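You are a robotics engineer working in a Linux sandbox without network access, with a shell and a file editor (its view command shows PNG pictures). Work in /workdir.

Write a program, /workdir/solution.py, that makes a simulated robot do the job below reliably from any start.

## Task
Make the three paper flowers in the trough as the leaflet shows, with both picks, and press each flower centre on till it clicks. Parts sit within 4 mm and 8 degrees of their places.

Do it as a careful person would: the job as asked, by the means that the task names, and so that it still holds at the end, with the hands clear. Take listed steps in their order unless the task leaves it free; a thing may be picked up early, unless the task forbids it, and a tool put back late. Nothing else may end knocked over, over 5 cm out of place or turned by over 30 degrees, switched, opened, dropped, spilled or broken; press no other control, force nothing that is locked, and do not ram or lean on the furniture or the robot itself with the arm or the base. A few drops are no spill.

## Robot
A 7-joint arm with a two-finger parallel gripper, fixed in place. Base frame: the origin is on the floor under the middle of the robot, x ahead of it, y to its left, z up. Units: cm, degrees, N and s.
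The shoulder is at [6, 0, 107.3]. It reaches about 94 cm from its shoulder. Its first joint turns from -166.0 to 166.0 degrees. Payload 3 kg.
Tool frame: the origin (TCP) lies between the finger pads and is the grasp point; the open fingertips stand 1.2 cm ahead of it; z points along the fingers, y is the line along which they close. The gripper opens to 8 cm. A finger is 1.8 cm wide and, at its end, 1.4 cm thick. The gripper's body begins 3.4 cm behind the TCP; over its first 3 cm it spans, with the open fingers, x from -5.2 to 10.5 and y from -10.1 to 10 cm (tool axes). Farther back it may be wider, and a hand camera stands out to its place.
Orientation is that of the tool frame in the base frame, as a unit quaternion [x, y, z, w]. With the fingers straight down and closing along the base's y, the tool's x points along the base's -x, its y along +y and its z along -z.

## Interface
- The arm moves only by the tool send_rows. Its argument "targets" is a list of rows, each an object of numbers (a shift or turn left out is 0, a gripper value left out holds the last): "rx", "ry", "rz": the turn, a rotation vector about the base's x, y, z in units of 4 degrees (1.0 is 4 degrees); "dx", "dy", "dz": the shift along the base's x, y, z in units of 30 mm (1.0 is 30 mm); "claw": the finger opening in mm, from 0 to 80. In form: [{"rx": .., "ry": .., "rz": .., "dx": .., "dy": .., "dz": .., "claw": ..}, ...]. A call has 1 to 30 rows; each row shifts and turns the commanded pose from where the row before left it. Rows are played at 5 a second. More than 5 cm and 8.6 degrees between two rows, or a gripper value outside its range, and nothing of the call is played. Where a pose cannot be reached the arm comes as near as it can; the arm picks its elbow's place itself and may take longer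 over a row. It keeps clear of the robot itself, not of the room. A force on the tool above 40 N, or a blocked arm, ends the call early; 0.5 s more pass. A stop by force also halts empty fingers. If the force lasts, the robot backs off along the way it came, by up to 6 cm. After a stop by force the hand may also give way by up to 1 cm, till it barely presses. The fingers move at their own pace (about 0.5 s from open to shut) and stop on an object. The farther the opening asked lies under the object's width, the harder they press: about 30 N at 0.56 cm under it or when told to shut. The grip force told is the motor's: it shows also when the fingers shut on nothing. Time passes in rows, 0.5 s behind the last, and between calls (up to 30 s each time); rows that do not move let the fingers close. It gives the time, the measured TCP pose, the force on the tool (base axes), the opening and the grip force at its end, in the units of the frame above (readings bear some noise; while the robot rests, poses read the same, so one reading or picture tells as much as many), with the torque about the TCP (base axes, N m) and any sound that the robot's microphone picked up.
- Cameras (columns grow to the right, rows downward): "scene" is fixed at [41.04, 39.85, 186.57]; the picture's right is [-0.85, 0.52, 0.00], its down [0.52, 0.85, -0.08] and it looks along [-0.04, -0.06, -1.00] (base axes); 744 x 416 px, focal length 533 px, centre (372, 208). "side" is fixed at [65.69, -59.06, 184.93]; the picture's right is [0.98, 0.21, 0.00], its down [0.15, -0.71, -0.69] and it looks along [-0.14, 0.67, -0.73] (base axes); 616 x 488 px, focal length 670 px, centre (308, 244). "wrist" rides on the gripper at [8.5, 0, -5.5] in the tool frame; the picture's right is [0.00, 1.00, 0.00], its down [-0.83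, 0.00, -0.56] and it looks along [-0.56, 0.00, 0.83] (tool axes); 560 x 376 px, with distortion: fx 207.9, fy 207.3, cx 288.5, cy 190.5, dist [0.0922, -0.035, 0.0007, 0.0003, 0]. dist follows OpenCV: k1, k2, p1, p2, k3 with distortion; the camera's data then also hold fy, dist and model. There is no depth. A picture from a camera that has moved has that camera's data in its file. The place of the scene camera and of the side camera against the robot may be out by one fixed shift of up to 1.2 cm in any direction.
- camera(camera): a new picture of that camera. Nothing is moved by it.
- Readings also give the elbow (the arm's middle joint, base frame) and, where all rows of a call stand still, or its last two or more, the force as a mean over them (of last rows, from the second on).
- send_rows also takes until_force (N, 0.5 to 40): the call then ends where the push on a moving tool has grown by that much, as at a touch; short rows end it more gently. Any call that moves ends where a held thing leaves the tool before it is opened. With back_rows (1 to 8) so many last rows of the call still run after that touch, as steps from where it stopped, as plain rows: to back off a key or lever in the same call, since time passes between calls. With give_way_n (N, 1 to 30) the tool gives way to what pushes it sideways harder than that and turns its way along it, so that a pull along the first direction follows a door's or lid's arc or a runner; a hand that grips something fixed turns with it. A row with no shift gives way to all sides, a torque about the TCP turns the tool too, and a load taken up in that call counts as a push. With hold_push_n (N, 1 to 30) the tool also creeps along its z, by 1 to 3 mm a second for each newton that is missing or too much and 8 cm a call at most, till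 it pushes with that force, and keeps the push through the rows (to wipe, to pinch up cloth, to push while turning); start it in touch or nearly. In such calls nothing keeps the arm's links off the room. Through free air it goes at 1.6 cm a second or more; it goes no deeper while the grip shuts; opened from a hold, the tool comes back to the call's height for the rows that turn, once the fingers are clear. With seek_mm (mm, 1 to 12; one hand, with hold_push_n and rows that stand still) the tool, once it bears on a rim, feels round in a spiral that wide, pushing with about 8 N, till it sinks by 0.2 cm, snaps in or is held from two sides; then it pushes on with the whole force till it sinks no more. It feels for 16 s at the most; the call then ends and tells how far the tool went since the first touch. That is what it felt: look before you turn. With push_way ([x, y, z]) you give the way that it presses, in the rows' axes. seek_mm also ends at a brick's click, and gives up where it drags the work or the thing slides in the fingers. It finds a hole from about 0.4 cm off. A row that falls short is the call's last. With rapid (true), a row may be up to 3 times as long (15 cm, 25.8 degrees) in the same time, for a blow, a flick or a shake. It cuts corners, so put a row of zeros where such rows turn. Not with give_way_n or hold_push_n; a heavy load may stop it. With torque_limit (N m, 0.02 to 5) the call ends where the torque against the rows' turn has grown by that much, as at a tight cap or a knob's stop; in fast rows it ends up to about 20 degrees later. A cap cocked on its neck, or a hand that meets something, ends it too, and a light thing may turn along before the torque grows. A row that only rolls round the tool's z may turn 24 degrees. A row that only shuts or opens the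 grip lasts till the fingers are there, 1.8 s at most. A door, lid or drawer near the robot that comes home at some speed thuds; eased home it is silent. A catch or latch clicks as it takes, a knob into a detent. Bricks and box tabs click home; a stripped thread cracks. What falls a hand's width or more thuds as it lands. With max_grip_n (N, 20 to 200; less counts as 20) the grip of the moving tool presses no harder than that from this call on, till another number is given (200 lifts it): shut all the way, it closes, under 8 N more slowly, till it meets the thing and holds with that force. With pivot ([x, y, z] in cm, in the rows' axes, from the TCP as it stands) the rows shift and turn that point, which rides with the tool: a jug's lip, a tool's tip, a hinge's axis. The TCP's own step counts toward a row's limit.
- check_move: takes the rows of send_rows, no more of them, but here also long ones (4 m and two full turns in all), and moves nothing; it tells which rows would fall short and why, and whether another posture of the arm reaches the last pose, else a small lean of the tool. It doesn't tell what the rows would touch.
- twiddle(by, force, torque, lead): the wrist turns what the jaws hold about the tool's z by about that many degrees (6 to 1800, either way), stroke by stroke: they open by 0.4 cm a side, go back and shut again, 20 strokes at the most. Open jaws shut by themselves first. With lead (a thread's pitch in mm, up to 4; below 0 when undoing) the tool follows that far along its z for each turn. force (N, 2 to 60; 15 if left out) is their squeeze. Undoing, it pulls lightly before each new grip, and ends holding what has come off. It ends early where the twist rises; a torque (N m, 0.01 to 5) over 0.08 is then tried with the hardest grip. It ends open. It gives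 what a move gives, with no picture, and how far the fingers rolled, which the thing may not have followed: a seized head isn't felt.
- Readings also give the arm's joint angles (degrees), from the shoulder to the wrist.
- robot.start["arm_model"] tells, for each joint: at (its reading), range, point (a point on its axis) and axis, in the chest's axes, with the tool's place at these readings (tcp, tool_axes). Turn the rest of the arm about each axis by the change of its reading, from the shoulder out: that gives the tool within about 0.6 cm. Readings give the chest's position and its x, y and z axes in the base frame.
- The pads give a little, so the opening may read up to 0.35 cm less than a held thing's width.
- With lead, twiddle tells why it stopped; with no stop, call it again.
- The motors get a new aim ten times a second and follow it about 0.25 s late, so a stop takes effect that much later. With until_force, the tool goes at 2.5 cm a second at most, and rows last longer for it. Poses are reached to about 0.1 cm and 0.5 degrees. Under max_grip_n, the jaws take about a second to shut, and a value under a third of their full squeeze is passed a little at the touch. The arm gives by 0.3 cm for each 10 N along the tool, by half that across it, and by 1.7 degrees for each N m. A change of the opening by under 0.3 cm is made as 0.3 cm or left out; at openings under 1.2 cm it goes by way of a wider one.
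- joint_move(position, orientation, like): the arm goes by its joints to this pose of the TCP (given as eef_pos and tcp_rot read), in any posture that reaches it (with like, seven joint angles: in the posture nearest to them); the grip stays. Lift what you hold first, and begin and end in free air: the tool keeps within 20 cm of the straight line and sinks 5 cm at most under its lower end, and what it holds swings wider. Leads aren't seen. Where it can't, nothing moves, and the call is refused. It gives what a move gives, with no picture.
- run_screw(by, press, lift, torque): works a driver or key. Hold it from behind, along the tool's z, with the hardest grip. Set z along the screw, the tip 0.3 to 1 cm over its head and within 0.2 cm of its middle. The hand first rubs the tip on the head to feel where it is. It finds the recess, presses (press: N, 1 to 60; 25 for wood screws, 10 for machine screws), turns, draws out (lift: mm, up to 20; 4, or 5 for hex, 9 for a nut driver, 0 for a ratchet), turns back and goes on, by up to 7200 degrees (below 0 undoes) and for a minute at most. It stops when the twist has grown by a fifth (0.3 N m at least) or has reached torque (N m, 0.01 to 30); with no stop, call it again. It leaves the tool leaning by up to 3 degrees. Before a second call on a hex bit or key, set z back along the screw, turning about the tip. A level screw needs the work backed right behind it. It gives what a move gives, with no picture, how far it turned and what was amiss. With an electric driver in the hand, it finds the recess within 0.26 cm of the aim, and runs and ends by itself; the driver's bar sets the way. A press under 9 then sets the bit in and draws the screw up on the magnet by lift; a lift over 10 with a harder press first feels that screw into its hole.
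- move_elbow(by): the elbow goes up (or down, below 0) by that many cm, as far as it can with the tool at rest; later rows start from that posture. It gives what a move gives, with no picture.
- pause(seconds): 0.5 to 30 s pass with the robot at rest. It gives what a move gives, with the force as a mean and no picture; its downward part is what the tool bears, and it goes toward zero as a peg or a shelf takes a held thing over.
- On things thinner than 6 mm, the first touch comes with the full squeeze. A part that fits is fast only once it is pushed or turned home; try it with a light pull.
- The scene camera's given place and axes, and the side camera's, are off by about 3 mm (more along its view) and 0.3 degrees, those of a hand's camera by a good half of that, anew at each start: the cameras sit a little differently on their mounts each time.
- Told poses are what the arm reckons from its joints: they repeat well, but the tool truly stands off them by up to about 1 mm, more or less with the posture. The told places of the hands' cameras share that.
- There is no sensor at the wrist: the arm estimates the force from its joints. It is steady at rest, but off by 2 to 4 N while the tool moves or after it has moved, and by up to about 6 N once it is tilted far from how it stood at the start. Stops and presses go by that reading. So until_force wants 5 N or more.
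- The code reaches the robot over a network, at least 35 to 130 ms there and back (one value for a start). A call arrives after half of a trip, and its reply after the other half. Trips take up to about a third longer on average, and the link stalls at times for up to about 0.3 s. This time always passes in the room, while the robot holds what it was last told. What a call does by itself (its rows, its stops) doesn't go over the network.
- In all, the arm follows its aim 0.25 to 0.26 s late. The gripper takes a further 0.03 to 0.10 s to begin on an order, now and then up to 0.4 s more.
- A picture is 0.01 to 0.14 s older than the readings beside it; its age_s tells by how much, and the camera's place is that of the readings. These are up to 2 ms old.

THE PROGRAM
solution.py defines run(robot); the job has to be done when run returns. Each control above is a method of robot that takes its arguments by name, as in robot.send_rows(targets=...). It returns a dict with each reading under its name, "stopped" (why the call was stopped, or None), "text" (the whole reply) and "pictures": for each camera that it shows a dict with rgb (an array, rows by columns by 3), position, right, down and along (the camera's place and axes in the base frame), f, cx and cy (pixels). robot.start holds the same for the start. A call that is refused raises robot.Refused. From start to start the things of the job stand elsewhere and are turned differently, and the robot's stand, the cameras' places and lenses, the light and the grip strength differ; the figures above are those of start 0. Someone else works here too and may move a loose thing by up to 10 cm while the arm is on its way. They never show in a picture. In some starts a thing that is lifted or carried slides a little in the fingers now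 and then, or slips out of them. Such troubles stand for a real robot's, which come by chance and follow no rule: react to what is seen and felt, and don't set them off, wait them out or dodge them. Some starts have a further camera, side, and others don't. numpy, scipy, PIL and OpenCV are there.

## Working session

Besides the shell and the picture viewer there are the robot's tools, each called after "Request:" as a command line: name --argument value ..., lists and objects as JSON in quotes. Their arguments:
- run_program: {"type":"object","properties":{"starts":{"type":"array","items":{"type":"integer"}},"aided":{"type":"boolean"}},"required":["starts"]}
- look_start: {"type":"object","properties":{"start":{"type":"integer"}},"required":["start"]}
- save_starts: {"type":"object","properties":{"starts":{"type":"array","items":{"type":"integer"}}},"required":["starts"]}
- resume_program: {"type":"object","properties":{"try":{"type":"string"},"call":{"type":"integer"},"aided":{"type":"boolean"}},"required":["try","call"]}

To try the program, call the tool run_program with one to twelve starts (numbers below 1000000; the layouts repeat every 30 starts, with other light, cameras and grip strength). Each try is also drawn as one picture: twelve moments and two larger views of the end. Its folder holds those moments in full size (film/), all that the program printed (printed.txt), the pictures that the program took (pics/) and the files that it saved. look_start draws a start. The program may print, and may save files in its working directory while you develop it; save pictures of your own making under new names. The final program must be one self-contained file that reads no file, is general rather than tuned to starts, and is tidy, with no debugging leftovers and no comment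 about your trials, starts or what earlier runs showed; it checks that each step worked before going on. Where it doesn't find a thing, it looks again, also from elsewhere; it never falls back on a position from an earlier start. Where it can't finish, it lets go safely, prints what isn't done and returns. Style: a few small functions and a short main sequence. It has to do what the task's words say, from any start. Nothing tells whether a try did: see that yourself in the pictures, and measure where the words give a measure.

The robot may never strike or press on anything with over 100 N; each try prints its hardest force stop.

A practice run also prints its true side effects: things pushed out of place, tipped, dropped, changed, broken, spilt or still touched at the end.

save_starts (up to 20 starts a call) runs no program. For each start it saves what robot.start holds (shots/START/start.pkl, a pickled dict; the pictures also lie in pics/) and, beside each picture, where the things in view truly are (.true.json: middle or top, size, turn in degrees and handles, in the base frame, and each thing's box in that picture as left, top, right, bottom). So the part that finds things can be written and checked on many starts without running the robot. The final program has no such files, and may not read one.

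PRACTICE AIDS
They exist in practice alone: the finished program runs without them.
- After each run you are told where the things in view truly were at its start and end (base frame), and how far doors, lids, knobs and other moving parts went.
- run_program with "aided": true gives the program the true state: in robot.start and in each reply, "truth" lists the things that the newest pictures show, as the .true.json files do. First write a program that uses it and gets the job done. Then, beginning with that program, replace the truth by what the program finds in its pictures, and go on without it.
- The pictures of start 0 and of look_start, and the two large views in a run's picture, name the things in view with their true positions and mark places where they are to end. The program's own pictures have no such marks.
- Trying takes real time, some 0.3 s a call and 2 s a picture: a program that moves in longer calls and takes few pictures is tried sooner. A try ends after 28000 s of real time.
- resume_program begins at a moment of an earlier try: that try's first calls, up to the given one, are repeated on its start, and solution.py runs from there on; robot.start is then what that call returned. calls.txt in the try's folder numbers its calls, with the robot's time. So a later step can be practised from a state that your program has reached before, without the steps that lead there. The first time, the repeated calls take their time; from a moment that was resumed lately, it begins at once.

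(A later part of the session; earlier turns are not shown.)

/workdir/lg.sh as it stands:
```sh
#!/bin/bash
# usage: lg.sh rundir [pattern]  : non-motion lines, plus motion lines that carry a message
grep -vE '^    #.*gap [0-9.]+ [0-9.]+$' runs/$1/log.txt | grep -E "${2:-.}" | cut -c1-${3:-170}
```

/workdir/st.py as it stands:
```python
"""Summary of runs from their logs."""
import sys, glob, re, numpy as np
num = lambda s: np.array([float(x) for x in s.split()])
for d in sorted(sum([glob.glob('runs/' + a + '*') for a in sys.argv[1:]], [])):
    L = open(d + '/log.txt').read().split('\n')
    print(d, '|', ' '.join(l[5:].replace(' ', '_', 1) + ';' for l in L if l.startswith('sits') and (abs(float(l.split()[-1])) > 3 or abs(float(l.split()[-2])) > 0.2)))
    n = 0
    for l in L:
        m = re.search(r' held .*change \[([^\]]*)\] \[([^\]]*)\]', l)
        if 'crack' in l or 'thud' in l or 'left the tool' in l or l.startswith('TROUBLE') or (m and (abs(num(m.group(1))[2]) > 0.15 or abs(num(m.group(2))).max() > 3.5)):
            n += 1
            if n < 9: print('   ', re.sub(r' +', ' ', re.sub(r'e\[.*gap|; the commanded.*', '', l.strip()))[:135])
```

Request:
run_program --starts '[120,121,122,123,124,125,126,127,128,129,130,131]'

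```text
start 120: the program ran to its end; ended at 895 s after 742 calls; force stops 0; side effects: none; picture: runs/043_start120/film.png
truly, at the start (base frame, cm): flower trough middle [50.8, 32.3, 77.4], turned -110.0 degrees; short stem middle [77.1, 15.6, 79.9], turned -45.0 degrees; leaf pair middle [26.1, 41.4, 76.7], turned -56.0 degrees; large petal ring middle [32.8, 59.7, 76.9], turned -46.0 degrees; small petal ring middle [32.2, 47.3, 76.8], turned -46.0 degrees; long stem middle [81.7, 11.0, 81.4], turned -45.0 degrees; leaf pair middle [20.2, 47.5, 76.7], turned -41.0 degrees; large petal ring middle [26.9, 65.8, 76.9], turned -46.0 degrees; small petal ring middle [26.3, 53.4, 76.8], turned -46.0 degrees; medium stem middle [72.6, 20.2, 80.6], turned -45.0 degrees; leaf pair middle [14.3, 53.7, 76.7], turned -26.0 degrees; large petal ring middle [38.8, 53.5, 76.9], turned -46.0 degrees; small petal ring middle [20.5, 59.5, 76.8], turned -46.0 degrees; heart pick middle [73.3, 6.8, 78.3], turned -45.0 degrees; butterfly pick middle [68.0, 12.1, 78.3], turned -45.0 degrees; flower centre middle [59.8, 3.0, 76.3], turned 115.0 degrees
truly, at the end (base frame, cm): flower trough middle [50.8, 32.3, 77.4], turned -110.0 degrees; short stem middle [53.9, 39.1, 81.5], turned 10.0 degrees; leaf pair middle [53.9, 39.1, 81.5], turned -91.0 degrees; large petal ring middle [53.9, 39.1, 83.9], turned -110.0 degrees; small petal ring middle [53.9, 39.1, 84.7], turned -50.0 degrees; long stem middle [51.4, 32.1, 83.0], turned -24.0 degrees; leaf pair middle [51.4, 32.1, 81.5], turned -90.0 degrees; large petal ring middle [51.4, 32.0, 86.9], turned -73.0 degrees; small petal ring middle [51.4, 32.1, 87.7], turned -64.0 degrees; medium stem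 middle [48.9, 25.0, 82.2], turned -35.0 degrees; leaf pair middle [48.9, 25.0, 81.5], turned -89.0 degrees; large petal ring middle [48.9, 24.9, 85.4], turned -110.0 degrees; small petal ring middle [48.8, 25.0, 86.2], turned -110.0 degrees; heart pick middle [50.2, 36.5, 79.9], turned 70.0 degrees; butterfly pick middle [47.7, 29.4, 79.9], turned 69.0 degrees; flower centre middle [53.9, 39.1, 85.9], turned 153.0 degrees
calls 742 pics 185 cpu 49 done 17

start 121: the program ran to its end; ended at 995 s after 811 calls; force stops 0; side effects: none; picture: runs/043_start121/film.png
truly, at the start (base frame, cm): flower trough middle [48.9, 38.6, 77.4], turned -129.0 degrees; short stem middle [74.5, 27.7, 79.9], turned -41.0 degrees; leaf pair middle [25.1, 51.4, 76.7], turned -49.0 degrees; large petal ring middle [29.6, 70.3, 76.9], turned -39.0 degrees; small petal ring middle [30.5, 58.0, 76.8], turned -39.0 degrees; long stem middle [79.3, 23.4, 81.4], turned -41.0 degrees; leaf pair middle [18.6, 56.8, 76.7], turned -34.0 degrees; large petal ring middle [23.0, 75.7, 76.9], turned -39.0 degrees; small petal ring middle [23.9, 63.4, 76.8], turned -39.0 degrees; medium stem middle [69.6, 32.0, 80.6], turned -41.0 degrees; leaf pair middle [12.0, 62.1, 76.7], turned -19.0 degrees; large petal ring middle [36.3, 64.9, 76.9], turned -39.0 degrees; small petal ring middle [17.4, 68.7, 76.8], turned -39.0 degrees; heart pick middle [71.1, 18.7, 78.3], turned -41.0 degrees; butterfly pick middle [65.5, 23.6, 78.3], turned -41.0 degrees; flower centre middle [80.3, 14.2, 76.3], turned 88.0 degrees
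truly, at the end (base frame, cm): flower trough middle [48.9, 38.6, 77.4], turned -129.0 degrees; short stem middle [54.1, 44.1, 81.5], turned -29.0 degrees; leaf pair middle [54.1, 44.0, 81.5], turned -109.0 degrees; large petal ring middle [54.1, 44.1, 83.9], turned -69.0 degrees; small petal ring middle [54.1, 44.1, 84.7], turned -70.0 degrees; long stem middle [49.3, 38.3, 83.0], turned -48.0 degrees; leaf pair middle [49.3, 38.3, 81.5], turned -109.0 degrees; large petal ring middle [49.3, 38.3, 86.9], turned -93.0 degrees; small petal ring middle [49.3, 38.3, 87.7], turned -41.0 degrees; medium stem middle [44.6, 32.5, 82.2], turned -46.0 degrees; leaf pair middle [44.6, 32.4, 81.5], turned -109.0 degrees; large petal ring middle [44.6, 32.4, 85.4], turned -129.0 degrees; small petal ring middle [44.6, 32.4, 86.2], turned -57.0 degrees; heart pick middle [49.7, 42.8, 79.9], turned 51.0 degrees; butterfly pick middle [44.9, 37.0, 79.9], turned 51.0 degrees; flower centre middle [54.1, 44.1, 85.9], turned 126.0 degrees
Trying again: the green leaves is not in the hand
Trying again: the yellow ring did not go on
Trying again: the white ring did not go on
Trying again: the orange ring did not go on
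calls 811 pics 210 cpu 51 done 17

start 122: the program ran to its end; ended at 975 s after 841 calls; force stops 0; side effects: none; picture: runs/043_start122/film.png
truly, at the start (base frame, cm): flower trough middle [46.3, 40.2, 77.4], turned 167.0 degrees; short stem middle [73.3, 25.0, 79.9], turned -50.0 degrees; leaf pair middle [25.3, 50.4, 76.7], turned -51.0 degrees; large petal ring middle [30.5, 69.2, 76.9], turned -41.0 degrees; small petal ring middle [30.9, 56.8, 76.8], turned -41.0 degrees; long stem middle [77.5, 20.0, 81.4], turned -50.0 degrees; leaf pair middle [18.9, 56.0, 76.7], turned -36.0 degrees; large petal ring middle [24.1, 74.8, 76.9], turned -41.0 degrees; small petal ring middle [24.5, 62.4, 76.8], turned -41.0 degrees; medium stem middle [69.1, 30.0, 80.6], turned -50.0 degrees; leaf pair middle [12.5, 61.6, 76.7], turned -21.0 degrees; large petal ring middle [36.9, 63.5, 76.9], turned -41.0 degrees; small petal ring middle [18.2, 68.0, 76.8], turned -41.0 degrees; heart pick middle [68.7, 16.5, 78.3], turned -50.0 degrees; butterfly pick middle [63.9, 22.2, 78.3], turned -50.0 degrees; flower centre middle [75.1, 12.7, 76.3], turned 161.0 degrees
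truly, at the end (base frame, cm): flower trough middle [46.3, 40.2, 77.4], turned 167.0 degrees; short stem middle [53.4, 37.9, 81.5], turned -73.0 degrees; leaf pair middle [53.4, 37.9, 81.5], turned 7.0 degrees; large petal ring middle [53.5, 37.9, 83.9], turned -133.0 degrees; small petal ring middle [53.4, 37.9, 84.7], turned -12.0 degrees; long stem middle [46.1, 39.6, 83.0], turned -28.0 degrees; leaf pair middle [38.8, 41.3, 81.5], turned -173.0 degrees; large petal ring middle [46.1, 39.6, 86.9], turned -84.0 degrees; small petal ring middle [46.2, 39.7, 87.7], turned -57.0 degrees; medium stem middle [38.8, 41.3, 82.2], turned -2.0 degrees; leaf pair middle [46.1, 39.6, 81.5], turned -173.0 degrees; large petal ring middle [38.9, 41.3, 85.4], turned 24.0 degrees; small petal ring middle [38.9, 41.2, 86.2], turned -48.0 degrees; heart pick middle [50.3, 41.3, 79.9], turned -13.0 degrees; butterfly pick middle [43.0, 43.0, 79.9], turned -13.0 degrees; flower centre middle [53.4, 37.9, 85.9], turned 112.0 degrees
calls 841 pics 194 cpu 61 done 17

start 123: the program ran to its end; ended at 1073 s after 926 calls; force stops 0; side effects: none; picture: runs/043_start123/film.png
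truly, at the start (base frame, cm): flower trough middle [53.8, 40.3, 77.4], turned 171.0 degrees; short stem middle [77.0, 22.0, 79.9], turned -46.0 degrees; leaf pair middle [31.0, 46.7, 76.7], turned -55.0 degrees; large petal ring middle [37.5, 65.0, 76.9], turned -45.0 degrees; small petal ring middle [37.0, 52.7, 76.8], turned -45.0 degrees; long stem middle [81.5, 17.3, 81.4], turned -46.0 degrees; leaf pair middle [25.0, 52.7, 76.7], turned -40.0 degrees; large petal ring middle [31.5, 71.1, 76.9], turned -45.0 degrees; small petal ring middle [31.1, 58.7, 76.8], turned -45.0 degrees; medium stem middle [72.5, 26.6, 80.6], turned -46.0 degrees; leaf pair middle [19.1, 58.8, 76.7], turned -25.0 degrees; large petal ring middle [43.5, 58.9, 76.9], turned -45.0 degrees; small petal ring middle [25.2, 64.7, 76.8], turned -45.0 degrees; heart pick middle [73.0, 13.2, 78.3], turned -46.0 degrees; butterfly pick middle [67.7, 18.6, 78.3], turned -46.0 degrees; flower centre middle [90.7, 12.0, 75.8], turned -64.0 degrees
truly, at the end (base frame, cm): flower trough middle [53.8, 40.3, 77.4], turned 171.0 degrees; short stem middle [61.1, 38.6, 81.5], turned -69.0 degrees; leaf pair middle [61.1, 38.6, 81.5], turned 11.0 degrees; large petal ring middle [61.1, 38.6, 83.9], turned -128.0 degrees; small petal ring middle [61.1, 38.6, 84.7], turned -129.0 degrees; long stem middle [53.7, 39.7, 83.0], turned -13.0 degrees; leaf pair middle [53.7, 39.7, 81.5], turned -169.0 degrees; large petal ring middle [53.7, 39.7, 86.9], turned -82.0 degrees; small petal ring middle [53.7, 39.8, 87.7], turned -53.0 degrees; medium stem middle [46.3, 40.9, 82.2], turned 6.0 degrees; leaf pair middle [46.2, 40.9, 81.5], turned -170.0 degrees; large petal ring middle [46.3, 40.9, 85.4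], turned -46.0 degrees; small petal ring middle [46.4, 40.9, 86.2], turned -45.0 degrees; heart pick middle [57.8, 41.7, 79.9], turned -9.0 degrees; butterfly pick middle [50.4, 42.9, 79.9], turned -9.0 degrees; flower centre middle [61.1, 38.6, 85.9], turned -1.0 degrees
Trying again: the yellow ring is not in the hand
calls 926 pics 197 cpu 60 done 17

start 124: the program ran to its end; ended at 890 s after 675 calls; force stops 0; side effects: none; picture: runs/043_start124/film.png
truly, at the start (base frame, cm): flower trough middle [51.1, 31.4, 77.4], turned 161.0 degrees; short stem middle [82.5, 19.7, 79.9], turned -44.0 degrees; leaf pair middle [28.3, 45.5, 76.7], turned -60.0 degrees; large petal ring middle [36.2, 63.3, 76.9], turned -50.0 degrees; small petal ring middle [34.8, 51.0, 76.8], turned -50.0 degrees; long stem middle [87.2, 15.2, 81.4], turned -44.0 degrees; leaf pair middle [22.8, 51.9, 76.7], turned -45.0 degrees; large petal ring middle [30.6, 69.7, 76.9], turned -50.0 degrees; small petal ring middle [29.3, 57.4, 76.8], turned -50.0 degrees; medium stem middle [77.9, 24.2, 80.6], turned -44.0 degrees; leaf pair middle [17.3, 58.4, 76.7], turned -30.0 degrees; large petal ring middle [41.7, 56.7, 76.9], turned -50.0 degrees; small petal ring middle [23.8, 63.9, 76.8], turned -50.0 degrees; heart pick middle [78.8, 10.8, 78.3], turned -44.0 degrees; butterfly pick middle [73.4, 16.0, 78.3], turned -44.0 degrees; flower centre middle [77.9, 5.3, 76.3], turned 41.0 degrees
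truly, at the end (base frame, cm): flower trough middle [51.1, 31.4, 77.4], turned 161.0 degrees; short stem middle [58.0, 28.3, 81.5], turned -67.0 degrees; leaf pair middle [58.0, 28.3, 81.5], turned 0.0 degrees; large petal ring middle [58.0, 28.3, 83.9], turned -140.0 degrees; small petal ring middle [57.9, 28.3, 84.7], turned -139.0 degrees; long stem middle [50.9, 30.8, 83.0], turned -5.0 degrees; leaf pair middle [50.9, 30.8, 81.5], turned -179.0 degrees; large petal ring middle [50.9, 30.8, 86.9], turned -91.0 degrees; small petal ring middle [50.9, 30.8, 87.7], turned -63.0 degrees; medium stem middle [43.8, 33.3, 82.2], turned -3.0 degrees; leaf pair middle [43.8, 33.3, 81.5], turned -178.0 degrees; large petal ring middle [43.8, 33.2, 85.4], turned -55.0 degrees; small petal ring middle [43.8, 33.3, 86.2], turned -56.0 degrees; heart pick middle [55.3, 32.0, 79.9], turned -19.0 degrees; butterfly pick middle [48.2, 34.5, 79.9], turned -19.0 degrees; flower centre middle [58.0, 28.3, 85.9], turned 29.0 degrees
Trying again: the cream centre is no longer where it was
calls 675 pics 178 cpu 50 done 17

start 125: the program ran to its end; ended at 826 s after 676 calls; force stops 0; side effects: none; picture: runs/043_start125/film.png
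truly, at the start (base frame, cm): flower trough middle [46.4, 41.6, 77.4], turned 22.0 degrees; short stem middle [77.4, 29.1, 79.9], turned -48.0 degrees; leaf pair middle [25.1, 57.6, 76.7], turned -57.0 degrees; large petal ring middle [32.1, 75.8, 76.9], turned -47.0 degrees; small petal ring middle [31.3, 63.4, 76.8], turned -47.0 degrees; long stem middle [81.8, 24.3, 81.4], turned -48.0 degrees; leaf pair middle [19.3, 63.9, 76.7], turned -42.0 degrees; large petal ring middle [26.4, 82.0, 76.9], turned -47.0 degrees; small petal ring middle [25.5, 69.7, 76.8], turned -47.0 degrees; medium stem middle [73.1, 33.9, 80.6], turned -48.0 degrees; leaf pair middle [13.5, 70.1, 76.7], turned -27.0 degrees; large petal ring middle [38.0, 69.5, 76.9], turned -47.0 degrees; small petal ring middle [19.8, 75.8, 76.8], turned -47.0 degrees; heart pick middle [73.1, 20.5, 78.3], turned -48.0 degrees; butterfly pick middle [68.0, 26.1, 78.3], turned -48.0 degrees; flower centre middle [76.0, 23.5, 76.3], turned 110.0 degrees
truly, at the end (base frame, cm): flower trough middle [46.4, 41.6, 77.4], turned 22.0 degrees; short stem middle [39.2, 39.3, 81.5], turned -82.0 degrees; leaf pair middle [39.3, 39.3, 81.5], turned -137.0 degrees; large petal ring middle [39.2, 39.3, 83.9], turned -98.0 degrees; small petal ring middle [39.3, 39.3, 84.7], turned -97.0 degrees; long stem middle [46.2, 42.2, 83.0], turned -22.0 degrees; leaf pair middle [46.1, 42.2, 81.5], turned -137.0 degrees; large petal ring middle [46.2, 42.2, 86.9], turned -50.0 degrees; small petal ring middle [46.2, 42.2, 87.7], turned -111.0 degrees; medium stem middle [53.1, 45.0, 82.2], turned -37.0 degrees; leaf pair middle [53.1, 45.0, 81.5], turned -137.0 degrees; large petal ring middle [53.1, 45.0, 85.4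], turned -121.0 degrees; small petal ring middle [53.2, 45.0, 86.2], turned -123.0 degrees; heart pick middle [43.7, 38.3, 79.9], turned 23.0 degrees; butterfly pick middle [50.7, 41.2, 79.9], turned 22.0 degrees; flower centre middle [39.2, 39.3, 85.9], turned 150.0 degrees
calls 676 pics 177 cpu 43 done 17

start 126: the program ran to its end; ended at 982 s after 784 calls; force stops 0; side effects: none; picture: runs/043_start126/film.png
truly, at the start (base frame, cm): flower trough middle [45.8, 35.0, 77.4], turned -126.0 degrees; short stem middle [73.6, 26.2, 79.9], turned -45.0 degrees; leaf pair middle [26.5, 47.9, 76.7], turned -58.0 degrees; large petal ring middle [33.8, 65.9, 76.9], turned -48.0 degrees; small petal ring middle [32.8, 53.6, 76.8], turned -48.0 degrees; long stem middle [78.2, 21.6, 81.4], turned -45.0 degrees; leaf pair middle [20.8, 54.2, 76.7], turned -43.0 degrees; large petal ring middle [28.1, 72.2, 76.9], turned -48.0 degrees; small petal ring middle [27.1, 59.9, 76.8], turned -48.0 degrees; medium stem middle [69.0, 30.8, 80.6], turned -45.0 degrees; leaf pair middle [15.1, 60.5, 76.7], turned -28.0 degrees; large petal ring middle [39.6, 59.5, 76.9], turned -48.0 degrees; small petal ring middle [21.5, 66.1, 76.8], turned -48.0 degrees; heart pick middle [69.7, 17.4, 78.3], turned -45.0 degrees; butterfly pick middle [64.4, 22.7, 78.3], turned -45.0 degrees; flower centre middle [81.4, 14.9, 76.3], turned -170.0 degrees
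truly, at the end (base frame, cm): flower trough middle [45.8, 35.0, 77.4], turned -126.0 degrees; short stem middle [50.8, 40.7, 81.5], turned -28.0 degrees; leaf pair middle [50.8, 40.7, 81.5], turned -106.0 degrees; large petal ring middle [50.8, 40.8, 83.9], turned -64.0 degrees; small petal ring middle [50.8, 40.8, 84.7], turned -64.0 degrees; long stem middle [46.3, 34.7, 83.0], turned -25.0 degrees; leaf pair middle [46.3, 34.7, 81.5], turned -106.0 degrees; large petal ring middle [46.4, 34.7, 86.9], turned -89.0 degrees; small petal ring middle [46.4, 34.7, 87.7], turned -80.0 degrees; medium stem middle [41.9, 28.6, 82.2], turned -37.0 degrees; leaf pair middle [41.9, 28.6, 81.5], turned -106.0 degrees; large petal ring middle [41.9, 28.6, 85.4], turned -126.0 degrees; small petal ring middle [42.0, 28.6, 86.2], turned -54.0 degrees; heart pick middle [46.4, 39.2, 79.9], turned 54.0 degrees; butterfly pick middle [42.0, 33.2, 79.9], turned 54.0 degrees; flower centre middle [50.8, 40.7, 85.9], turned 140.0 degrees
Trying again: the white ring is not in the hand
calls 784 pics 188 cpu 49 done 17

start 127: the program ran to its end; ended at 772 s after 586 calls; force stops 0; side effects: none; picture: runs/043_start127/film.png
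truly, at the start (base frame, cm): flower trough middle [45.5, 47.0, 77.4], turned -130.0 degrees; short stem middle [68.5, 31.0, 79.9], turned -34.0 degrees; leaf pair middle [21.3, 56.8, 76.7], turned -55.0 degrees; large petal ring middle [27.6, 75.1, 76.9], turned -45.0 degrees; small petal ring middle [27.3, 62.8, 76.8], turned -45.0 degrees; long stem middle [73.9, 27.3, 81.4], turned -34.0 degrees; leaf pair middle [15.3, 62.8, 76.7], turned -40.0 degrees; large petal ring middle [21.6, 81.1, 76.9], turned -45.0 degrees; small petal ring middle [21.3, 68.8, 76.8], turned -45.0 degrees; medium stem middle [63.1, 34.6, 80.6], turned -34.0 degrees; leaf pair middle [9.3, 68.8, 76.7], turned -25.0 degrees; large petal ring middle [33.7, 69.1, 76.9], turned -45.0 degrees; small petal ring middle [15.3, 74.7, 76.8], turned -45.0 degrees; heart pick middle [66.4, 21.5, 78.3], turned -34.0 degrees; butterfly pick middle [60.1, 25.7, 78.3], turned -34.0 degrees; flower centre middle [71.4, 15.3, 76.3], turned -67.0 degrees
truly, at the end (base frame, cm): 
Trying again: the place of the white ring was lost from sight
Trying again: the place of the white ring was lost from sight
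Trying again: the white ring is not in the hand
Trying again: the white ring was not found
Trying again: a pose is out of reach
Trying again: a pose is out of reach
Trying again: a pose is out of reach
Trying again: a pose is out of reach
Trying again: a pose is out of reach
Not done (the white ring could not be set): white ring, orange ring, purple ring, yellow centre, brown centre, cream centre
calls 586 pics 167 cpu 29 done 11

start 128: the program ran to its end; ended at 912 s after 742 calls; force stops 0; side effects: none; picture: runs/043_start128/film.png
truly, at the start (base frame, cm): flower trough middle [46.5, 32.7, 77.4], turned -154.0 degrees; short stem middle [69.2, 23.0, 79.9], turned -44.0 degrees; leaf pair middle [23.4, 43.3, 76.7], turned -61.0 degrees; large petal ring middle [31.5, 61.0, 76.9], turned -51.0 degrees; small petal ring middle [30.0, 48.7, 76.8], turned -51.0 degrees; long stem middle [73.9, 18.5, 81.4], turned -44.0 degrees; leaf pair middle [18.0, 49.8, 76.7], turned -46.0 degrees; large petal ring middle [26.1, 67.5, 76.9], turned -51.0 degrees; small petal ring middle [24.6, 55.2, 76.8], turned -51.0 degrees; medium stem middle [64.6, 27.6, 80.6], turned -44.0 degrees; leaf pair middle [12.6, 56.4, 76.7], turned -31.0 degrees; large petal ring middle [37.0, 54.3, 76.9], turned -51.0 degrees; small petal ring middle [19.2, 61.8, 76.8], turned -51.0 degrees; heart pick middle [65.5, 14.1, 78.3], turned -44.0 degrees; butterfly pick middle [60.1, 19.3, 78.3], turned -44.0 degrees; flower centre middle [75.6, 22.7, 76.3], turned -177.0 degrees
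truly, at the end (base frame, cm): flower trough middle [46.5, 32.7, 77.4], turned -154.0 degrees; short stem middle [53.5, 35.4, 81.5], turned -35.0 degrees; leaf pair middle [53.5, 35.4, 81.5], turned -132.0 degrees; large petal ring middle [53.6, 35.4, 83.9], turned -93.0 degrees; small petal ring middle [53.6, 35.4, 84.7], turned -95.0 degrees; long stem middle [46.8, 32.2, 83.0], turned -19.0 degrees; leaf pair middle [46.8, 32.2, 81.5], turned -134.0 degrees; large petal ring middle [46.8, 32.2, 86.9], turned -81.0 degrees; small petal ring middle [46.8, 32.2, 87.7], turned -64.0 degrees; medium stem middle [40.0, 28.9, 82.2], turned -19.0 degrees; leaf pair middle [40.0, 28.9, 81.5], turned -134.0 degrees; large petal ring middle [40.0, 28.9, 85.4], turned -154.0 degrees; small petal ring middle [40.1, 28.9, 86.2], turned -82.0 degrees; heart pick middle [49.0, 36.2, 79.9], turned 26.0 degrees; butterfly pick middle [42.3, 32.9, 79.9], turned 25.0 degrees; flower centre middle [53.5, 35.4, 85.9], turned -149.0 degrees
Trying again: the orange ring did not go on
Trying again: the purple ring is not in the hand
calls 742 pics 199 cpu 52 done 17

start 129: the program ran to its end; ended at 1330 s after 937 calls; force stops 0; side effects: none; picture: runs/043_start129/film.png
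truly, at the start (base frame, cm): flower trough middle [56.1, 28.0, 77.4], turned 70.0 degrees; short stem middle [82.1, 20.1, 79.9], turned -49.0 degrees; leaf pair middle [28.3, 45.1, 76.7], turned -63.0 degrees; large petal ring middle [37.3, 62.4, 76.9], turned -53.0 degrees; small petal ring middle [35.1, 50.2, 76.8], turned -53.0 degrees; long stem middle [86.3, 15.3, 81.4], turned -49.0 degrees; leaf pair middle [23.2, 51.9, 76.7], turned -48.0 degrees; large petal ring middle [32.2, 69.2, 76.9], turned -53.0 degrees; small petal ring middle [30.1, 57.0, 76.8], turned -53.0 degrees; medium stem middle [77.8, 25.0, 80.6], turned -49.0 degrees; leaf pair middle [18.2, 58.8, 76.7], turned -33.0 degrees; large petal ring middle [42.4, 55.5, 76.9], turned -53.0 degrees; small petal ring middle [25.0, 63.8, 76.8], turned -53.0 degrees; heart pick middle [77.6, 11.6, 78.3], turned -49.0 degrees; butterfly pick middle [72.7, 17.2, 78.3], turned -49.0 degrees; flower centre middle [82.6, 10.1, 76.3], turned -92.0 degrees
truly, at the end (base frame, cm): flower trough middle [56.1, 28.0, 77.4], turned 70.0 degrees; short stem middle [53.0, 21.2, 81.5], turned -4.0 degrees; leaf pair middle [53.1, 21.2, 81.5], turned -89.0 degrees; large petal ring middle [53.1, 21.2, 83.9], turned -111.0 degrees; small petal ring middle [53.1, 21.2, 84.7], turned -108.0 degrees; long stem middle [55.6, 28.2, 83.0], turned -24.0 degrees; leaf pair middle [55.6, 28.2, 81.5], turned -89.0 degrees; large petal ring middle [55.6, 28.3, 86.9], turned -109.0 degrees; small petal ring middle [55.6, 28.3, 87.7], turned -108.0 degrees; medium stem middle [58.1, 35.3, 82.2], turned -7.0 degrees; leaf pair middle [58.1, 35.3, 81.5], turned -88.0 degrees; large petal ring middle [58.1, 35.2, 85.4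], turned -71.0 degrees; small petal ring middle [57.9, 35.3, 87.4], turned -1.0 degrees; heart pick middle [56.8, 23.8, 79.9], turned -110.0 degrees; butterfly pick middle [59.3, 30.9, 79.9], turned -109.0 degrees; flower centre middle [82.6, 10.1, 76.3], turned -92.0 degrees
Trying again: the purple ring did not go on
Trying again: the purple ring is not down
Trying again: the purple ring was not felt
Trying again: the purple ring was not felt
Trying again: the purple ring was not felt
Trying again: the purple ring is no longer where it was
Trying again: the purple ring was not found
Trying again: the purple ring was not found
Trying again: the purple ring was not found
Not done (the purple ring could not be set): purple ring, yellow centre, brown centre, cream centre
calls 937 pics 262 cpu 37 done 13

start 130: the program ran to its end; ended at 854 s after 666 calls; force stops 0; side effects: none; picture: runs/043_start130/film.png
truly, at the start (base frame, cm): flower trough middle [56.4, 33.7, 77.4], turned 180.0 degrees; short stem middle [83.3, 24.7, 79.9], turned -38.0 degrees; leaf pair middle [35.8, 48.3, 76.7], turned -47.0 degrees; large petal ring middle [39.5, 67.4, 76.9], turned -37.0 degrees; small petal ring middle [40.9, 55.1, 76.8], turned -37.0 degrees; long stem middle [88.5, 20.8, 81.4], turned -38.0 degrees; leaf pair middle [29.0, 53.4, 76.7], turned -32.0 degrees; large petal ring middle [32.7, 72.5, 76.9], turned -37.0 degrees; small petal ring middle [34.1, 60.2, 76.8], turned -37.0 degrees; medium stem middle [78.2, 28.7, 80.6], turned -38.0 degrees; leaf pair middle [22.2, 58.5, 76.7], turned -17.0 degrees; large petal ring middle [46.4, 62.2, 76.9], turned -37.0 degrees; small petal ring middle [27.4, 65.2, 76.8], turned -37.0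 degrees; heart pick middle [80.6, 15.5, 78.3], turned -38.0 degrees; butterfly pick middle [74.7, 20.1, 78.3], turned -38.0 degrees; flower centre middle [75.6, 14.6, 76.3], turned -79.0 degrees
truly, at the end (base frame, cm): flower trough middle [56.4, 33.7, 77.4], turned 180.0 degrees; short stem middle [63.9, 33.0, 81.5], turned -45.0 degrees; leaf pair middle [56.4, 33.1, 81.5], turned -161.0 degrees; large petal ring middle [63.9, 33.1, 83.9], turned -120.0 degrees; small petal ring middle [63.9, 33.0, 84.7], turned -120.0 degrees; long stem middle [56.4, 33.1, 83.0], turned 13.0 degrees; leaf pair middle [63.9, 33.1, 81.5], turned -159.0 degrees; large petal ring middle [56.4, 33.1, 86.9], turned -71.0 degrees; small petal ring middle [56.4, 33.1, 87.7], turned -44.0 degrees; medium stem middle [48.9, 33.1, 82.2], turned -46.0 degrees; leaf pair middle [48.9, 33.1, 81.5], turned -159.0 degrees; large petal ring middle [48.9, 33.1, 85.4], turned -108.0 degrees; small petal ring middle [48.9, 33.1, 86.2], turned -107.0 degrees; heart pick middle [60.2, 35.7, 79.9], turned 0.0 degrees; butterfly pick middle [52.6, 35.7, 79.9], turned 0.0 degrees; flower centre middle [63.9, 33.0, 85.9], turned -88.0 degrees
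calls 666 pics 169 cpu 46 done 17

start 131: the program ran to its end; ended at 875 s after 712 calls; force stops 0; side effects: none; picture: runs/043_start131/film.png
truly, at the start (base frame, cm): flower trough middle [62.1, -2.7, 77.4], turned 137.0 degrees; short stem middle [70.6, -33.5, 79.9], turned -90.0 degrees; leaf pair middle [53.6, 17.1, 76.7], turned -101.0 degrees; large petal ring middle [71.3, 25.2, 76.9], turned -91.0 degrees; small petal ring middle [62.1, 16.9, 76.8], turned -91.0 degrees; long stem middle [70.6, -40.0, 81.4], turned -90.0 degrees; leaf pair middle [53.8, 25.6, 76.7], turned -86.0 degrees; large petal ring middle [71.4, 33.7, 76.9], turned -91.0 degrees; small petal ring middle [62.3, 25.4, 76.8], turned -91.0 degrees; medium stem middle [70.6, -27.0, 80.6], turned -90.0 degrees; leaf pair middle [54.0, 34.1, 76.7], turned -71.0 degrees; large petal ring middle [71.1, 16.7, 76.9], turned -91.0 degrees; small petal ring middle [62.5, 33.8, 76.8], turned -91.0 degrees; heart pick middle [61.6, -37.0, 78.3], turned -90.0 degrees; butterfly pick middle [61.6, -29.5, 78.3], turned -90.0 degrees; flower centre middle [59.2, -41.6, 76.3], turned 111.0 degrees
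truly, at the end (base frame, cm): flower trough middle [62.1, -2.7, 77.4], turned 137.0 degrees; short stem middle [67.2, -8.2, 81.5], turned -105.0 degrees; leaf pair middle [67.2, -8.2, 81.5], turned -21.0 degrees; large petal ring middle [67.2, -8.2, 83.9], turned -163.0 degrees; small petal ring middle [67.2, -8.2, 84.7], turned -162.0 degrees; long stem middle [61.7, -3.1, 83.0], turned -72.0 degrees; leaf pair middle [56.1, 2.0, 81.5], turned 158.0 degrees; large petal ring middle [61.7, -3.1, 86.9], turned -114.0 degrees; small petal ring middle [61.7, -3.1, 87.7], turned -88.0 degrees; medium stem middle [56.2, 2.0, 82.2], turned -29.0 degrees; leaf pair middle [61.7, -3.1, 81.5], turned 157.0 degrees; large petal ring middle [56.1, 2.0, 85.4], turned 137.0 degrees; small petal ring middle [56.2, 1.9, 86.2], turned -150.0 degrees; heart pick middle [66.2, -3.7, 79.9], turned -42.0 degrees; butterfly pick middle [60.7, 1.3, 79.9], turned -43.0 degrees; flower centre middle [67.2, -8.2, 85.9], turned 67.0 degrees
calls 712 pics 187 cpu 39 done 17
```

```bash
cd /workdir && python3 st.py 043; ./lg.sh 043_start127 . 190 | awk '/PLAN white ring/{f=1} f' | head -60
```

```text
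runs/043_start120 | green_leaves 0.03 4.1;
runs/043_start121 | green_leaves -0.06 4.1; green_leaves 0.02 23.2; green_leaves -0.03 7.6;
    #267 t329 n11 [27.08 51.78 81.25] h125 0.23 0.0 stopped in row 5: the held thing left the tool
    TROUBLE the green leaves is not in the hand
    p114 held yellow ring 0.69 [0.55 0.02 1.21] change [ 0.2 -0.03 -0.11] [-1.38 17.76 -0.58]
    TROUBLE the yellow ring did not go on
    p138 held white ring 0.77 [0.33 0. 1.67] change [ 0.15 -0. 0.04] [-0.92 7.89 -1.31]
    TROUBLE the white ring did not go on
    p151 held orange ring 0.87 [0.62 0.01 1.48] change [ 0.44 -0.01 -0.18] [-0.99 24.84 -0.45]
    TROUBLE the orange ring did not go on
runs/043_start122 | green_leaves -0.01 4.0;
    #379 t468 n1 [37.07 63.62 77.54] h121 5.2 1.1 stopped in row 1: the held thing left the tool
runs/043_start123 | 
    p97 held yellow ring 0.02 [0.06 0.02 1.46] change [0.01 0.02 0.16] [-0.58 0.75 -1.81]
    TROUBLE the yellow ring is not in the hand
    p98 held yellow ring 0.04 [0.06 0.02 1.48] change [0.01 0.02 0.17] [-0.61 0.92 -1.33]
runs/043_start124 | 
    p61 held green leaves 0.98 [ 0.16 -0.01 1.26] change [ 0.01 -0. -0.07] [0.04 0.49 7.27]
    TROUBLE the cream centre is no longer where it was
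runs/043_start125 | purple_ring -0.23 -0.6;
    p66 held green leaves 0.96 [-0.14 -0.01 1.44] change [ 0.02 -0. 0.2 ] [ 1.33 1.55 -5.28]
    p144 held yellow centre 0.97 [-0.02 -0.01 2.21] change [ 0. -0.01 0.31] [0.04 0. 0.05]
runs/043_start126 | green_leaves 0.08 6.1;
    p111 held white ring 0.15 [0.13 0. 1.76] change [0.1 0.02 0.03] [-0.7 5.05 -0.27]
    TROUBLE the white ring is not in the hand
    p112 held white ring 0.15 [0.12 0. 1.8 ] change [0.08 0.02 0.07] [-0.56 4.18 -0.47]
runs/043_start127 | 
    TROUBLE the place of the white ring was lost from sight
    TROUBLE the place of the white ring was lost from sight
    #464 t570 n3 [45.75 54.18 92.42] h81 3.94 0.1 heard: thud
    p126 held white ring 0.32 [0.61 0.05 2.13] change [0.56 0.04 0.21] [-1.87 23.43 1.02]
    TROUBLE the white ring is not in the hand
    p127 held white ring 0.21 [0.04 0.02 1.87] change [-0.01 0.01 -0.06] [ 0.38 -0.31 -4.38]
    TROUBLE the white ring was not found
    TROUBLE a pose is out of reach
runs/043_start128 | pink_ring -0.21 1.6; yellow_ring -0.23 0.5; white_ring -0.23 0.2;
    p47 held light green stem 0.97 [ 0.1 -0.01 6.6 ] change [-0.06 0.05 0.21] [-0.45 -0.6 0.05]
    p130 held orange ring 0.95 [-0.12 0. 1.66] change [-0.18 -0. 0. ] [-0.91 -9.65 -0.84]
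    TROUBLE the orange ring did not go on
    TROUBLE the purple ring is not in the hand
runs/043_start129 | red_pick 0.06 6.3; green_leaves -0.01 4.0; green_leaves -0.02 3.8;
    p139 held purple ring 0.65 [ 0.76 -0.01 1.45] change [ 0.59 -0.06 -0.21] [ 2.23 30.21 -1.49]
    TROUBLE the purple ring did not go on
    p143 held purple ring 0.42 [ 0.74 -0.07 1.5 ] change [-0.05 -0.08 0.1 ] [ 2.37 -3.01 -4.24]
    TROUBLE the purple ring is not down
    TROUBLE the purple ring was not felt
    TROUBLE the purple ring was not felt
    TROUBLE the purple ring was not felt
    TROUBLE the purple ring is no longer where it was
runs/043_start130 | pink_ring -0.23 0.4; yellow_ring -0.22 1.2;
runs/043_start131 | 
#417 PLAN white ring 1.49 heading 105 lean 0
 p111 close white ring 1.00 [27.4  62.87 76.3 ] yaw 15.2 tilt 0.4 
 p112 close white ring 1.00 [27.39 62.79 76.35] yaw 15.6 tilt 0.3 
 p113 rest white ring 0.92 [ 0.04 -0.    1.71] change [ 0.08 -0.    0.  ] 
 p114 held white ring 0.77 [ 0.09 -0.    1.85] change [ 0.05 -0.    0.14] [ 0.12  2.63 -0.09] 
 p114 base trough 0.93 [45.56 46.92 75.  ] yaw -130.5 tilt 0.0 
 p114 stem light green stem 0.96 [50.89 52.24 77.12] yaw -130.0 tilt 0.7 
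 p115 held white ring 0.71 [0.04 0.01 1.93] change [-0.05  0.01  0.09] [-0.23 -2.56  0.38] 
 p115 base trough 0.94 [45.67 46.97 75.01] yaw -130.5 tilt 0.1 
 p115 stem light green stem 0.95 [51.   52.28 76.99] yaw -130.1 tilt 1.0 
miss [0.05 0.01 0.06] [-2.75  0.57  0.17]
 p116 held white ring 0.71 [0.05 0.02 1.93] change [ 0.    0.01 -0.  ] [0.13 0.07 0.41] 
 p116 base trough 0.91 [46.14 47.52 75.03] yaw -130.5 tilt 0.1 
 p116 stem light green stem 0.25 [51.46 52.83 77.13] yaw -130.5 tilt 2.0 
miss [0.45 0.32 0.04] [0.03 0.19 0.22]
 p117 held white ring 0.67 [0.05 0.01 1.93] change [ 0.   -0.01 -0.  ] [-0.04  0.02 -0.55] 
 p117 base trough 0.85 [46.19 47.58 75.05] yaw -130.5 tilt 0.1 
 p117 stem light green stem 0.16 [51.52 52.9  77.14] yaw -127.2 tilt 1.3 
TROUBLE the place of the white ring was lost from sight
 p118 held white ring 0.69 [0.05 0.01 1.93] change [ 0. -0.  0.] [0.09 0.02 0.04] 
 p119 held white ring 0.66 [0.07 0.01 1.89] change [ 0.02  0.   -0.04] [-1.06  0.92 -0.39] 
 p119 base trough 0.86 [46.35 47.84 74.99] yaw -130.5 tilt 0.0 
 p119 stem light green stem 0.22 [51.68 53.15 77.12] yaw -129.4 tilt 1.4 
 p120 trough 0.20 [45.53 46.86 75.  ] yaw -130.5 tilt 0.0 
 p121 held white ring 0.77 [0.1  0.01 1.85] change [ 0.03 -0.   -0.04] [ 0.    1.24 -0.4 ] 
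 p121 base trough 0.98 [45.55 46.93 75.01] yaw -130.5 tilt 0.0 
 p121 stem light green stem 0.93 [50.89 52.24 77.11] yaw -130.3 tilt 0.8 
 p122 held white ring 0.71 [0.04 0.02 1.93] change [-0.06  0.01  0.09] [ 0.95 -2.43  0.73] 
 p122 base trough 0.94 [46.02 47.39 75.01] yaw -130.5 tilt 0.1 
 p122 stem light green stem 0.82 [51.34 52.7  77.11] yaw -130.5 tilt 3.6 
miss [0.16 0.04 0.02] [-2.36  1.62  0.58]
 p123 held white ring 0.69 [0.03 0.02 1.94] change [-0.01  0.    0.01] [ 1.13 -0.25  1.68] 
 p123 base trough 0.91 [46.13 47.52 75.02] yaw -130.5 tilt 0.1 
 p123 stem light green stem 0.27 [51.46 52.82 77.12] yaw -130.5 tilt 2.2 
miss [0.24 0.26 0.07] [-0.32  1.27  1.74]
 p124 held white ring 0.74 [0.04 0.01 1.93] change [ 0.01 -0.01 -0.01] [-0.93  0.43 -1.17] 
 p124 base trough 0.85 [46.21 47.62 75.  ] yaw -130.5 tilt 0.1 
 p124 stem light green stem 0.17 [51.54 52.94 77.11] yaw -129.2 tilt 1.4 
TROUBLE the place of the white ring was lost from sight
 p125 held white ring 0.72 [0.05 0.01 1.93] change [ 0.  0. -0.] [-0.22  0.05 -0.09] 
    #464 t570 n3 [45.75 54.18 92.42] h81 e[ 0.04  0.02 -0.01] F[0.8, 0.8, 0.2] gap 3.94 0.1 heard: thud
 p126 held white ring 0.32 [0.61 0.05 2.13] change [0.56 0.04 0.21] [-1.87 23.43  1.02] 
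TROUBLE the white ring is not in the hand
 p127 held white ring 0.21 [0.04 0.02 1.87] change [-0.01  0.01 -0.06] [ 0.38 -0.31 -4.38] 
 p129 found white ring 0.00 None 
 p131 found white ring 0.00 None 
 p133 found white ring 0.09 [40.31 74.8  74.75] yaw -5.2 tilt 8.2 
 p135 found white ring 0.05 [50.74 34.88 76.26] yaw 48.1 tilt 6.4 
 p137 found white ring 0.09 [70.62 38.63 74.97] yaw 1.5 tilt 15.9 
 p139 found white ring 0.04 [68.3  40.21 76.55] yaw 17.9 tilt 0.6 
 p141 found white ring 0.12 [69.11 20.39 75.26] yaw 31.2 tilt 2.4 
 p143 close white ring 0.42 [68.76 20.93 76.94] yaw 15.9 tilt 143.3 
 p145 found white ring 0.07 [68.31 40.78 75.29] yaw 16.0 tilt 1.6 
 p147 found white ring 0.10 [ 71.98 -10.02  74.63] yaw 13.6 tilt 12.0 
 p149 found white ring 0.00 None 
 p151 found white ring 0.00 None 
 p153 found white ring 0.09 [40.14 74.54 75.02] yaw 36.6 tilt 7.5 
 p155 found white ring 0.15 [43.95 55.53 75.11] yaw 30.1 tilt 2.8 
 p157 close white ring 0.49 [44.27 56.05 76.09] yaw 31.2 tilt 179.0 
 p159 found white ring 0.08 [63.22 44.88 75.4 ] yaw 4.1 tilt 3.0 
```

```bash
cd /workdir && ./lg.sh 043_start129 . 190 | awk '/PLAN purple ring/{f=1} f' | head -70
```

```text
#493 PLAN purple ring 1.50 heading 109 lean 0
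 p133 close purple ring 0.96 [25.2  63.85 76.3 ] yaw 18.5 tilt 0.5 
 p134 close purple ring 0.95 [25.17 63.8  76.36] yaw 18.6 tilt 0.7 
 p135 rest purple ring 0.79 [0.13 0.06 1.7 ] change [ 0.12 -0.01  0.  ] 
 p136 held purple ring 0.93 [0.17 0.08 1.67] change [ 0.04  0.02 -0.03] [0.59 2.02 0.82] 
 p136 base trough 1.00 [56.13 27.97 75.03] yaw 70.1 tilt 0.0 
 p136 stem light brown stem 0.98 [58.12 35.23 76.93] yaw 70.4 tilt 1.0 
 p137 held purple ring 0.93 [0.17 0.06 1.67] change [-0.   -0.01  0.  ] [ 0.07 -0.03 -0.25] 
 p137 base trough 0.95 [56.2  28.02 74.9 ] yaw 70.1 tilt 0.1 
 p137 stem light brown stem 0.96 [58.18 35.28 77.01] yaw 70.1 tilt 0.4 
miss [-0.09 -0.12 -0.16] [-0.58  0.36 -0.23]
 p138 held purple ring 0.91 [0.17 0.06 1.67] change [-0.   -0.01 -0.  ] [ 0.1  -0.16 -0.19] 
 p138 base trough 0.94 [56.19 28.01 74.93] yaw 70.2 tilt 0.1 
 p138 stem light brown stem 0.92 [58.17 35.26 76.91] yaw 70.1 tilt 0.7 
miss [ 0.    0.01 -0.  ] [-0.72  0.46 -0.39]
 p139 held purple ring 0.65 [ 0.76 -0.01  1.45] change [ 0.59 -0.06 -0.21] [ 2.23 30.21 -1.49] 
TROUBLE the purple ring did not go on
 p140 held purple ring 0.74 [0.8  0.01 1.37] change [ 0.04  0.01 -0.09] [1.06 2.53 0.8 ] 
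 p141 held purple ring 0.64 [0.79 0.03 1.39] change [-0.    0.02  0.02] [-1.49 -0.26 -0.13] 
 p141 base trough 0.93 [56.16 27.92 75.01] yaw 70.2 tilt 0.0 
 p141 stem light brown stem 0.92 [58.14 35.18 77.06] yaw 69.7 tilt 0.5 
 p142 held purple ring 0.72 [0.78 0.01 1.4 ] change [-0.01 -0.02  0.01] [ 0.24 -0.57 -1.24] 
 p142 base trough 0.81 [56.26 28.05 75.  ] yaw 70.1 tilt 0.1 
 p142 stem light brown stem 0.81 [58.25 35.31 77.1 ] yaw 70.1 tilt 0.5 
miss [ 0.01 -0.03 -0.04] [-1.38 -0.64 -0.55]
 p143 held purple ring 0.42 [ 0.74 -0.07  1.5 ] change [-0.05 -0.08  0.1 ] [ 2.37 -3.01 -4.24] 
 p144 base trough 0.98 [56.14 27.99 75.01] yaw 70.2 tilt 0.0 
 p144 stem light brown stem 0.79 [58.12 35.25 77.03] yaw 71.6 tilt 0.4 
 p144 check purple ring 0.57 [58.17 35.25 86.95] yaw 85.8 tilt 2.0 
 p145 base trough 1.00 [56.16 28.01 74.99] yaw 70.0 tilt 0.0 
 p145 stem light brown stem 0.86 [58.16 35.26 77.01] yaw 72.6 tilt 0.3 
 p145 check purple ring 0.31 [58.16 35.34 86.79] yaw 42.0 tilt 1.9 
 p146 base trough 0.97 [56.14 28.   75.06] yaw 70.1 tilt 0.1 
 p146 stem light brown stem 0.84 [58.13 35.25 77.07] yaw 73.7 tilt 0.3 
 p146 check purple ring 0.48 [58.07 35.27 86.84] yaw 70.7 tilt 2.2 
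TROUBLE the purple ring is not down
#551 PLAN purple ring 2.14 heading 68 lean 2
 p147 close purple ring 0.43 [58.26 35.21 86.95] yaw 81.9 tilt 2.0 
 p148 close purple ring 0.36 [58.09 35.04 87.18] yaw 84.2 tilt 0.8 
TROUBLE the purple ring was not felt
#603 PLAN purple ring 2.06 heading 66 lean 0
 p149 close purple ring 0.44 [58.09 35.08 87.18] yaw 82.4 tilt 0.2 
 p150 close purple ring 0.36 [58.01 35.02 87.24] yaw 83.0 tilt 0.7 
TROUBLE the purple ring was not felt
#657 PLAN purple ring 2.07 heading 65 lean 0
 p151 close purple ring 0.45 [58.05 35.1  87.24] yaw 81.9 tilt 0.2 
 p152 close purple ring 0.38 [58.02 35.05 87.26] yaw 82.7 tilt 0.5 
TROUBLE the purple ring was not felt
#711 PLAN purple ring 2.07 heading 65 lean 0
 p153 close purple ring 0.43 [57.99 35.07 87.26] yaw 81.6 tilt 0.2 
 p154 close purple ring 0.34 [58.02 35.05 87.23] yaw 82.9 tilt 0.2 
TROUBLE the purple ring is no longer where it was
 p156 found purple ring 0.01 [70.72 35.29 75.22] yaw 16.0 tilt 3.4 
 p158 found purple ring 0.00 None 
 p160 found purple ring 0.00 None 
 p162 found purple ring 0.00 None 
 p164 found purple ring 0.00 None 
 p166 found purple ring 0.00 None 
 p168 found purple ring 0.00 None 
 p170 found purple ring 0.00 None 
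 p172 found purple ring 0.00 None 
 p174 found purple ring 0.02 [70.84 35.26 75.21] yaw 13.2 tilt 3.2 
 p176 found purple ring 0.00 None 
 p178 found purple ring 0.00 None 
 p180 found purple ring 0.00 None 
 p182 found purple ring 0.00 None 
 p184 found purple ring 0.00 None 
 p186 found purple ring 0.00 None 
 p188 found purple ring 0.00 None 
 p190 found purple ring 0.00 None 
```

```bash
cd /workdir && ls runs/043_start127 | sed -n '1,400p' | grep -E 'd11[4-7]|d12[1-6]'; cat tmp/crop.py; python3 - <<'E'
import cv2,numpy as np
ims=[cv2.resize(cv2.imread(f'runs/043_start127/d{n}_place.jpg'),None,fx=.8,fy=.8) for n in (114,115,116,122)]
cv2.imwrite('tmp/v.png',np.vstack([np.hstack(ims[:2]),np.hstack(ims[2:])]))
E
```

```text
d114_held.jpg
d114_place.jpg
d115_held.jpg
d115_place.jpg
d116_held.jpg
d116_place.jpg
d117_held.jpg
d117_place.jpg
d121_held.jpg
d121_place.jpg
d122_held.jpg
d122_place.jpg
d123_held.jpg
d123_place.jpg
d124_held.jpg
d124_place.jpg
d125_held.jpg
d126_held.jpg
import sys
from PIL import Image
# usage: crop.py file:x0,y0,x1,y1 ...
ims=[]
for a in sys.argv[1:]:
    f,_,b=a.partition(':'); im=Image.open(f if f.startswith(('/','tmp')) else 'runs/'+f).convert('RGB')
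    if b: im=im.crop(tuple(map(int,b.split(','))))
    k=min(560/im.width,480/im.height); ims.append(im.resize((int(im.width*k),int(im.height*k)),Image.LANCZOS))
W=2 if len(ims)>1 else 1; H=max(i.height for i in ims)
o=Image.new('RGB',(560*W,H*((len(ims)+W-1)//W)))
for k,i in enumerate(ims): o.paste(i,(560*(k%W),H*(k//W)))
o.save('tmp/v.png')
```

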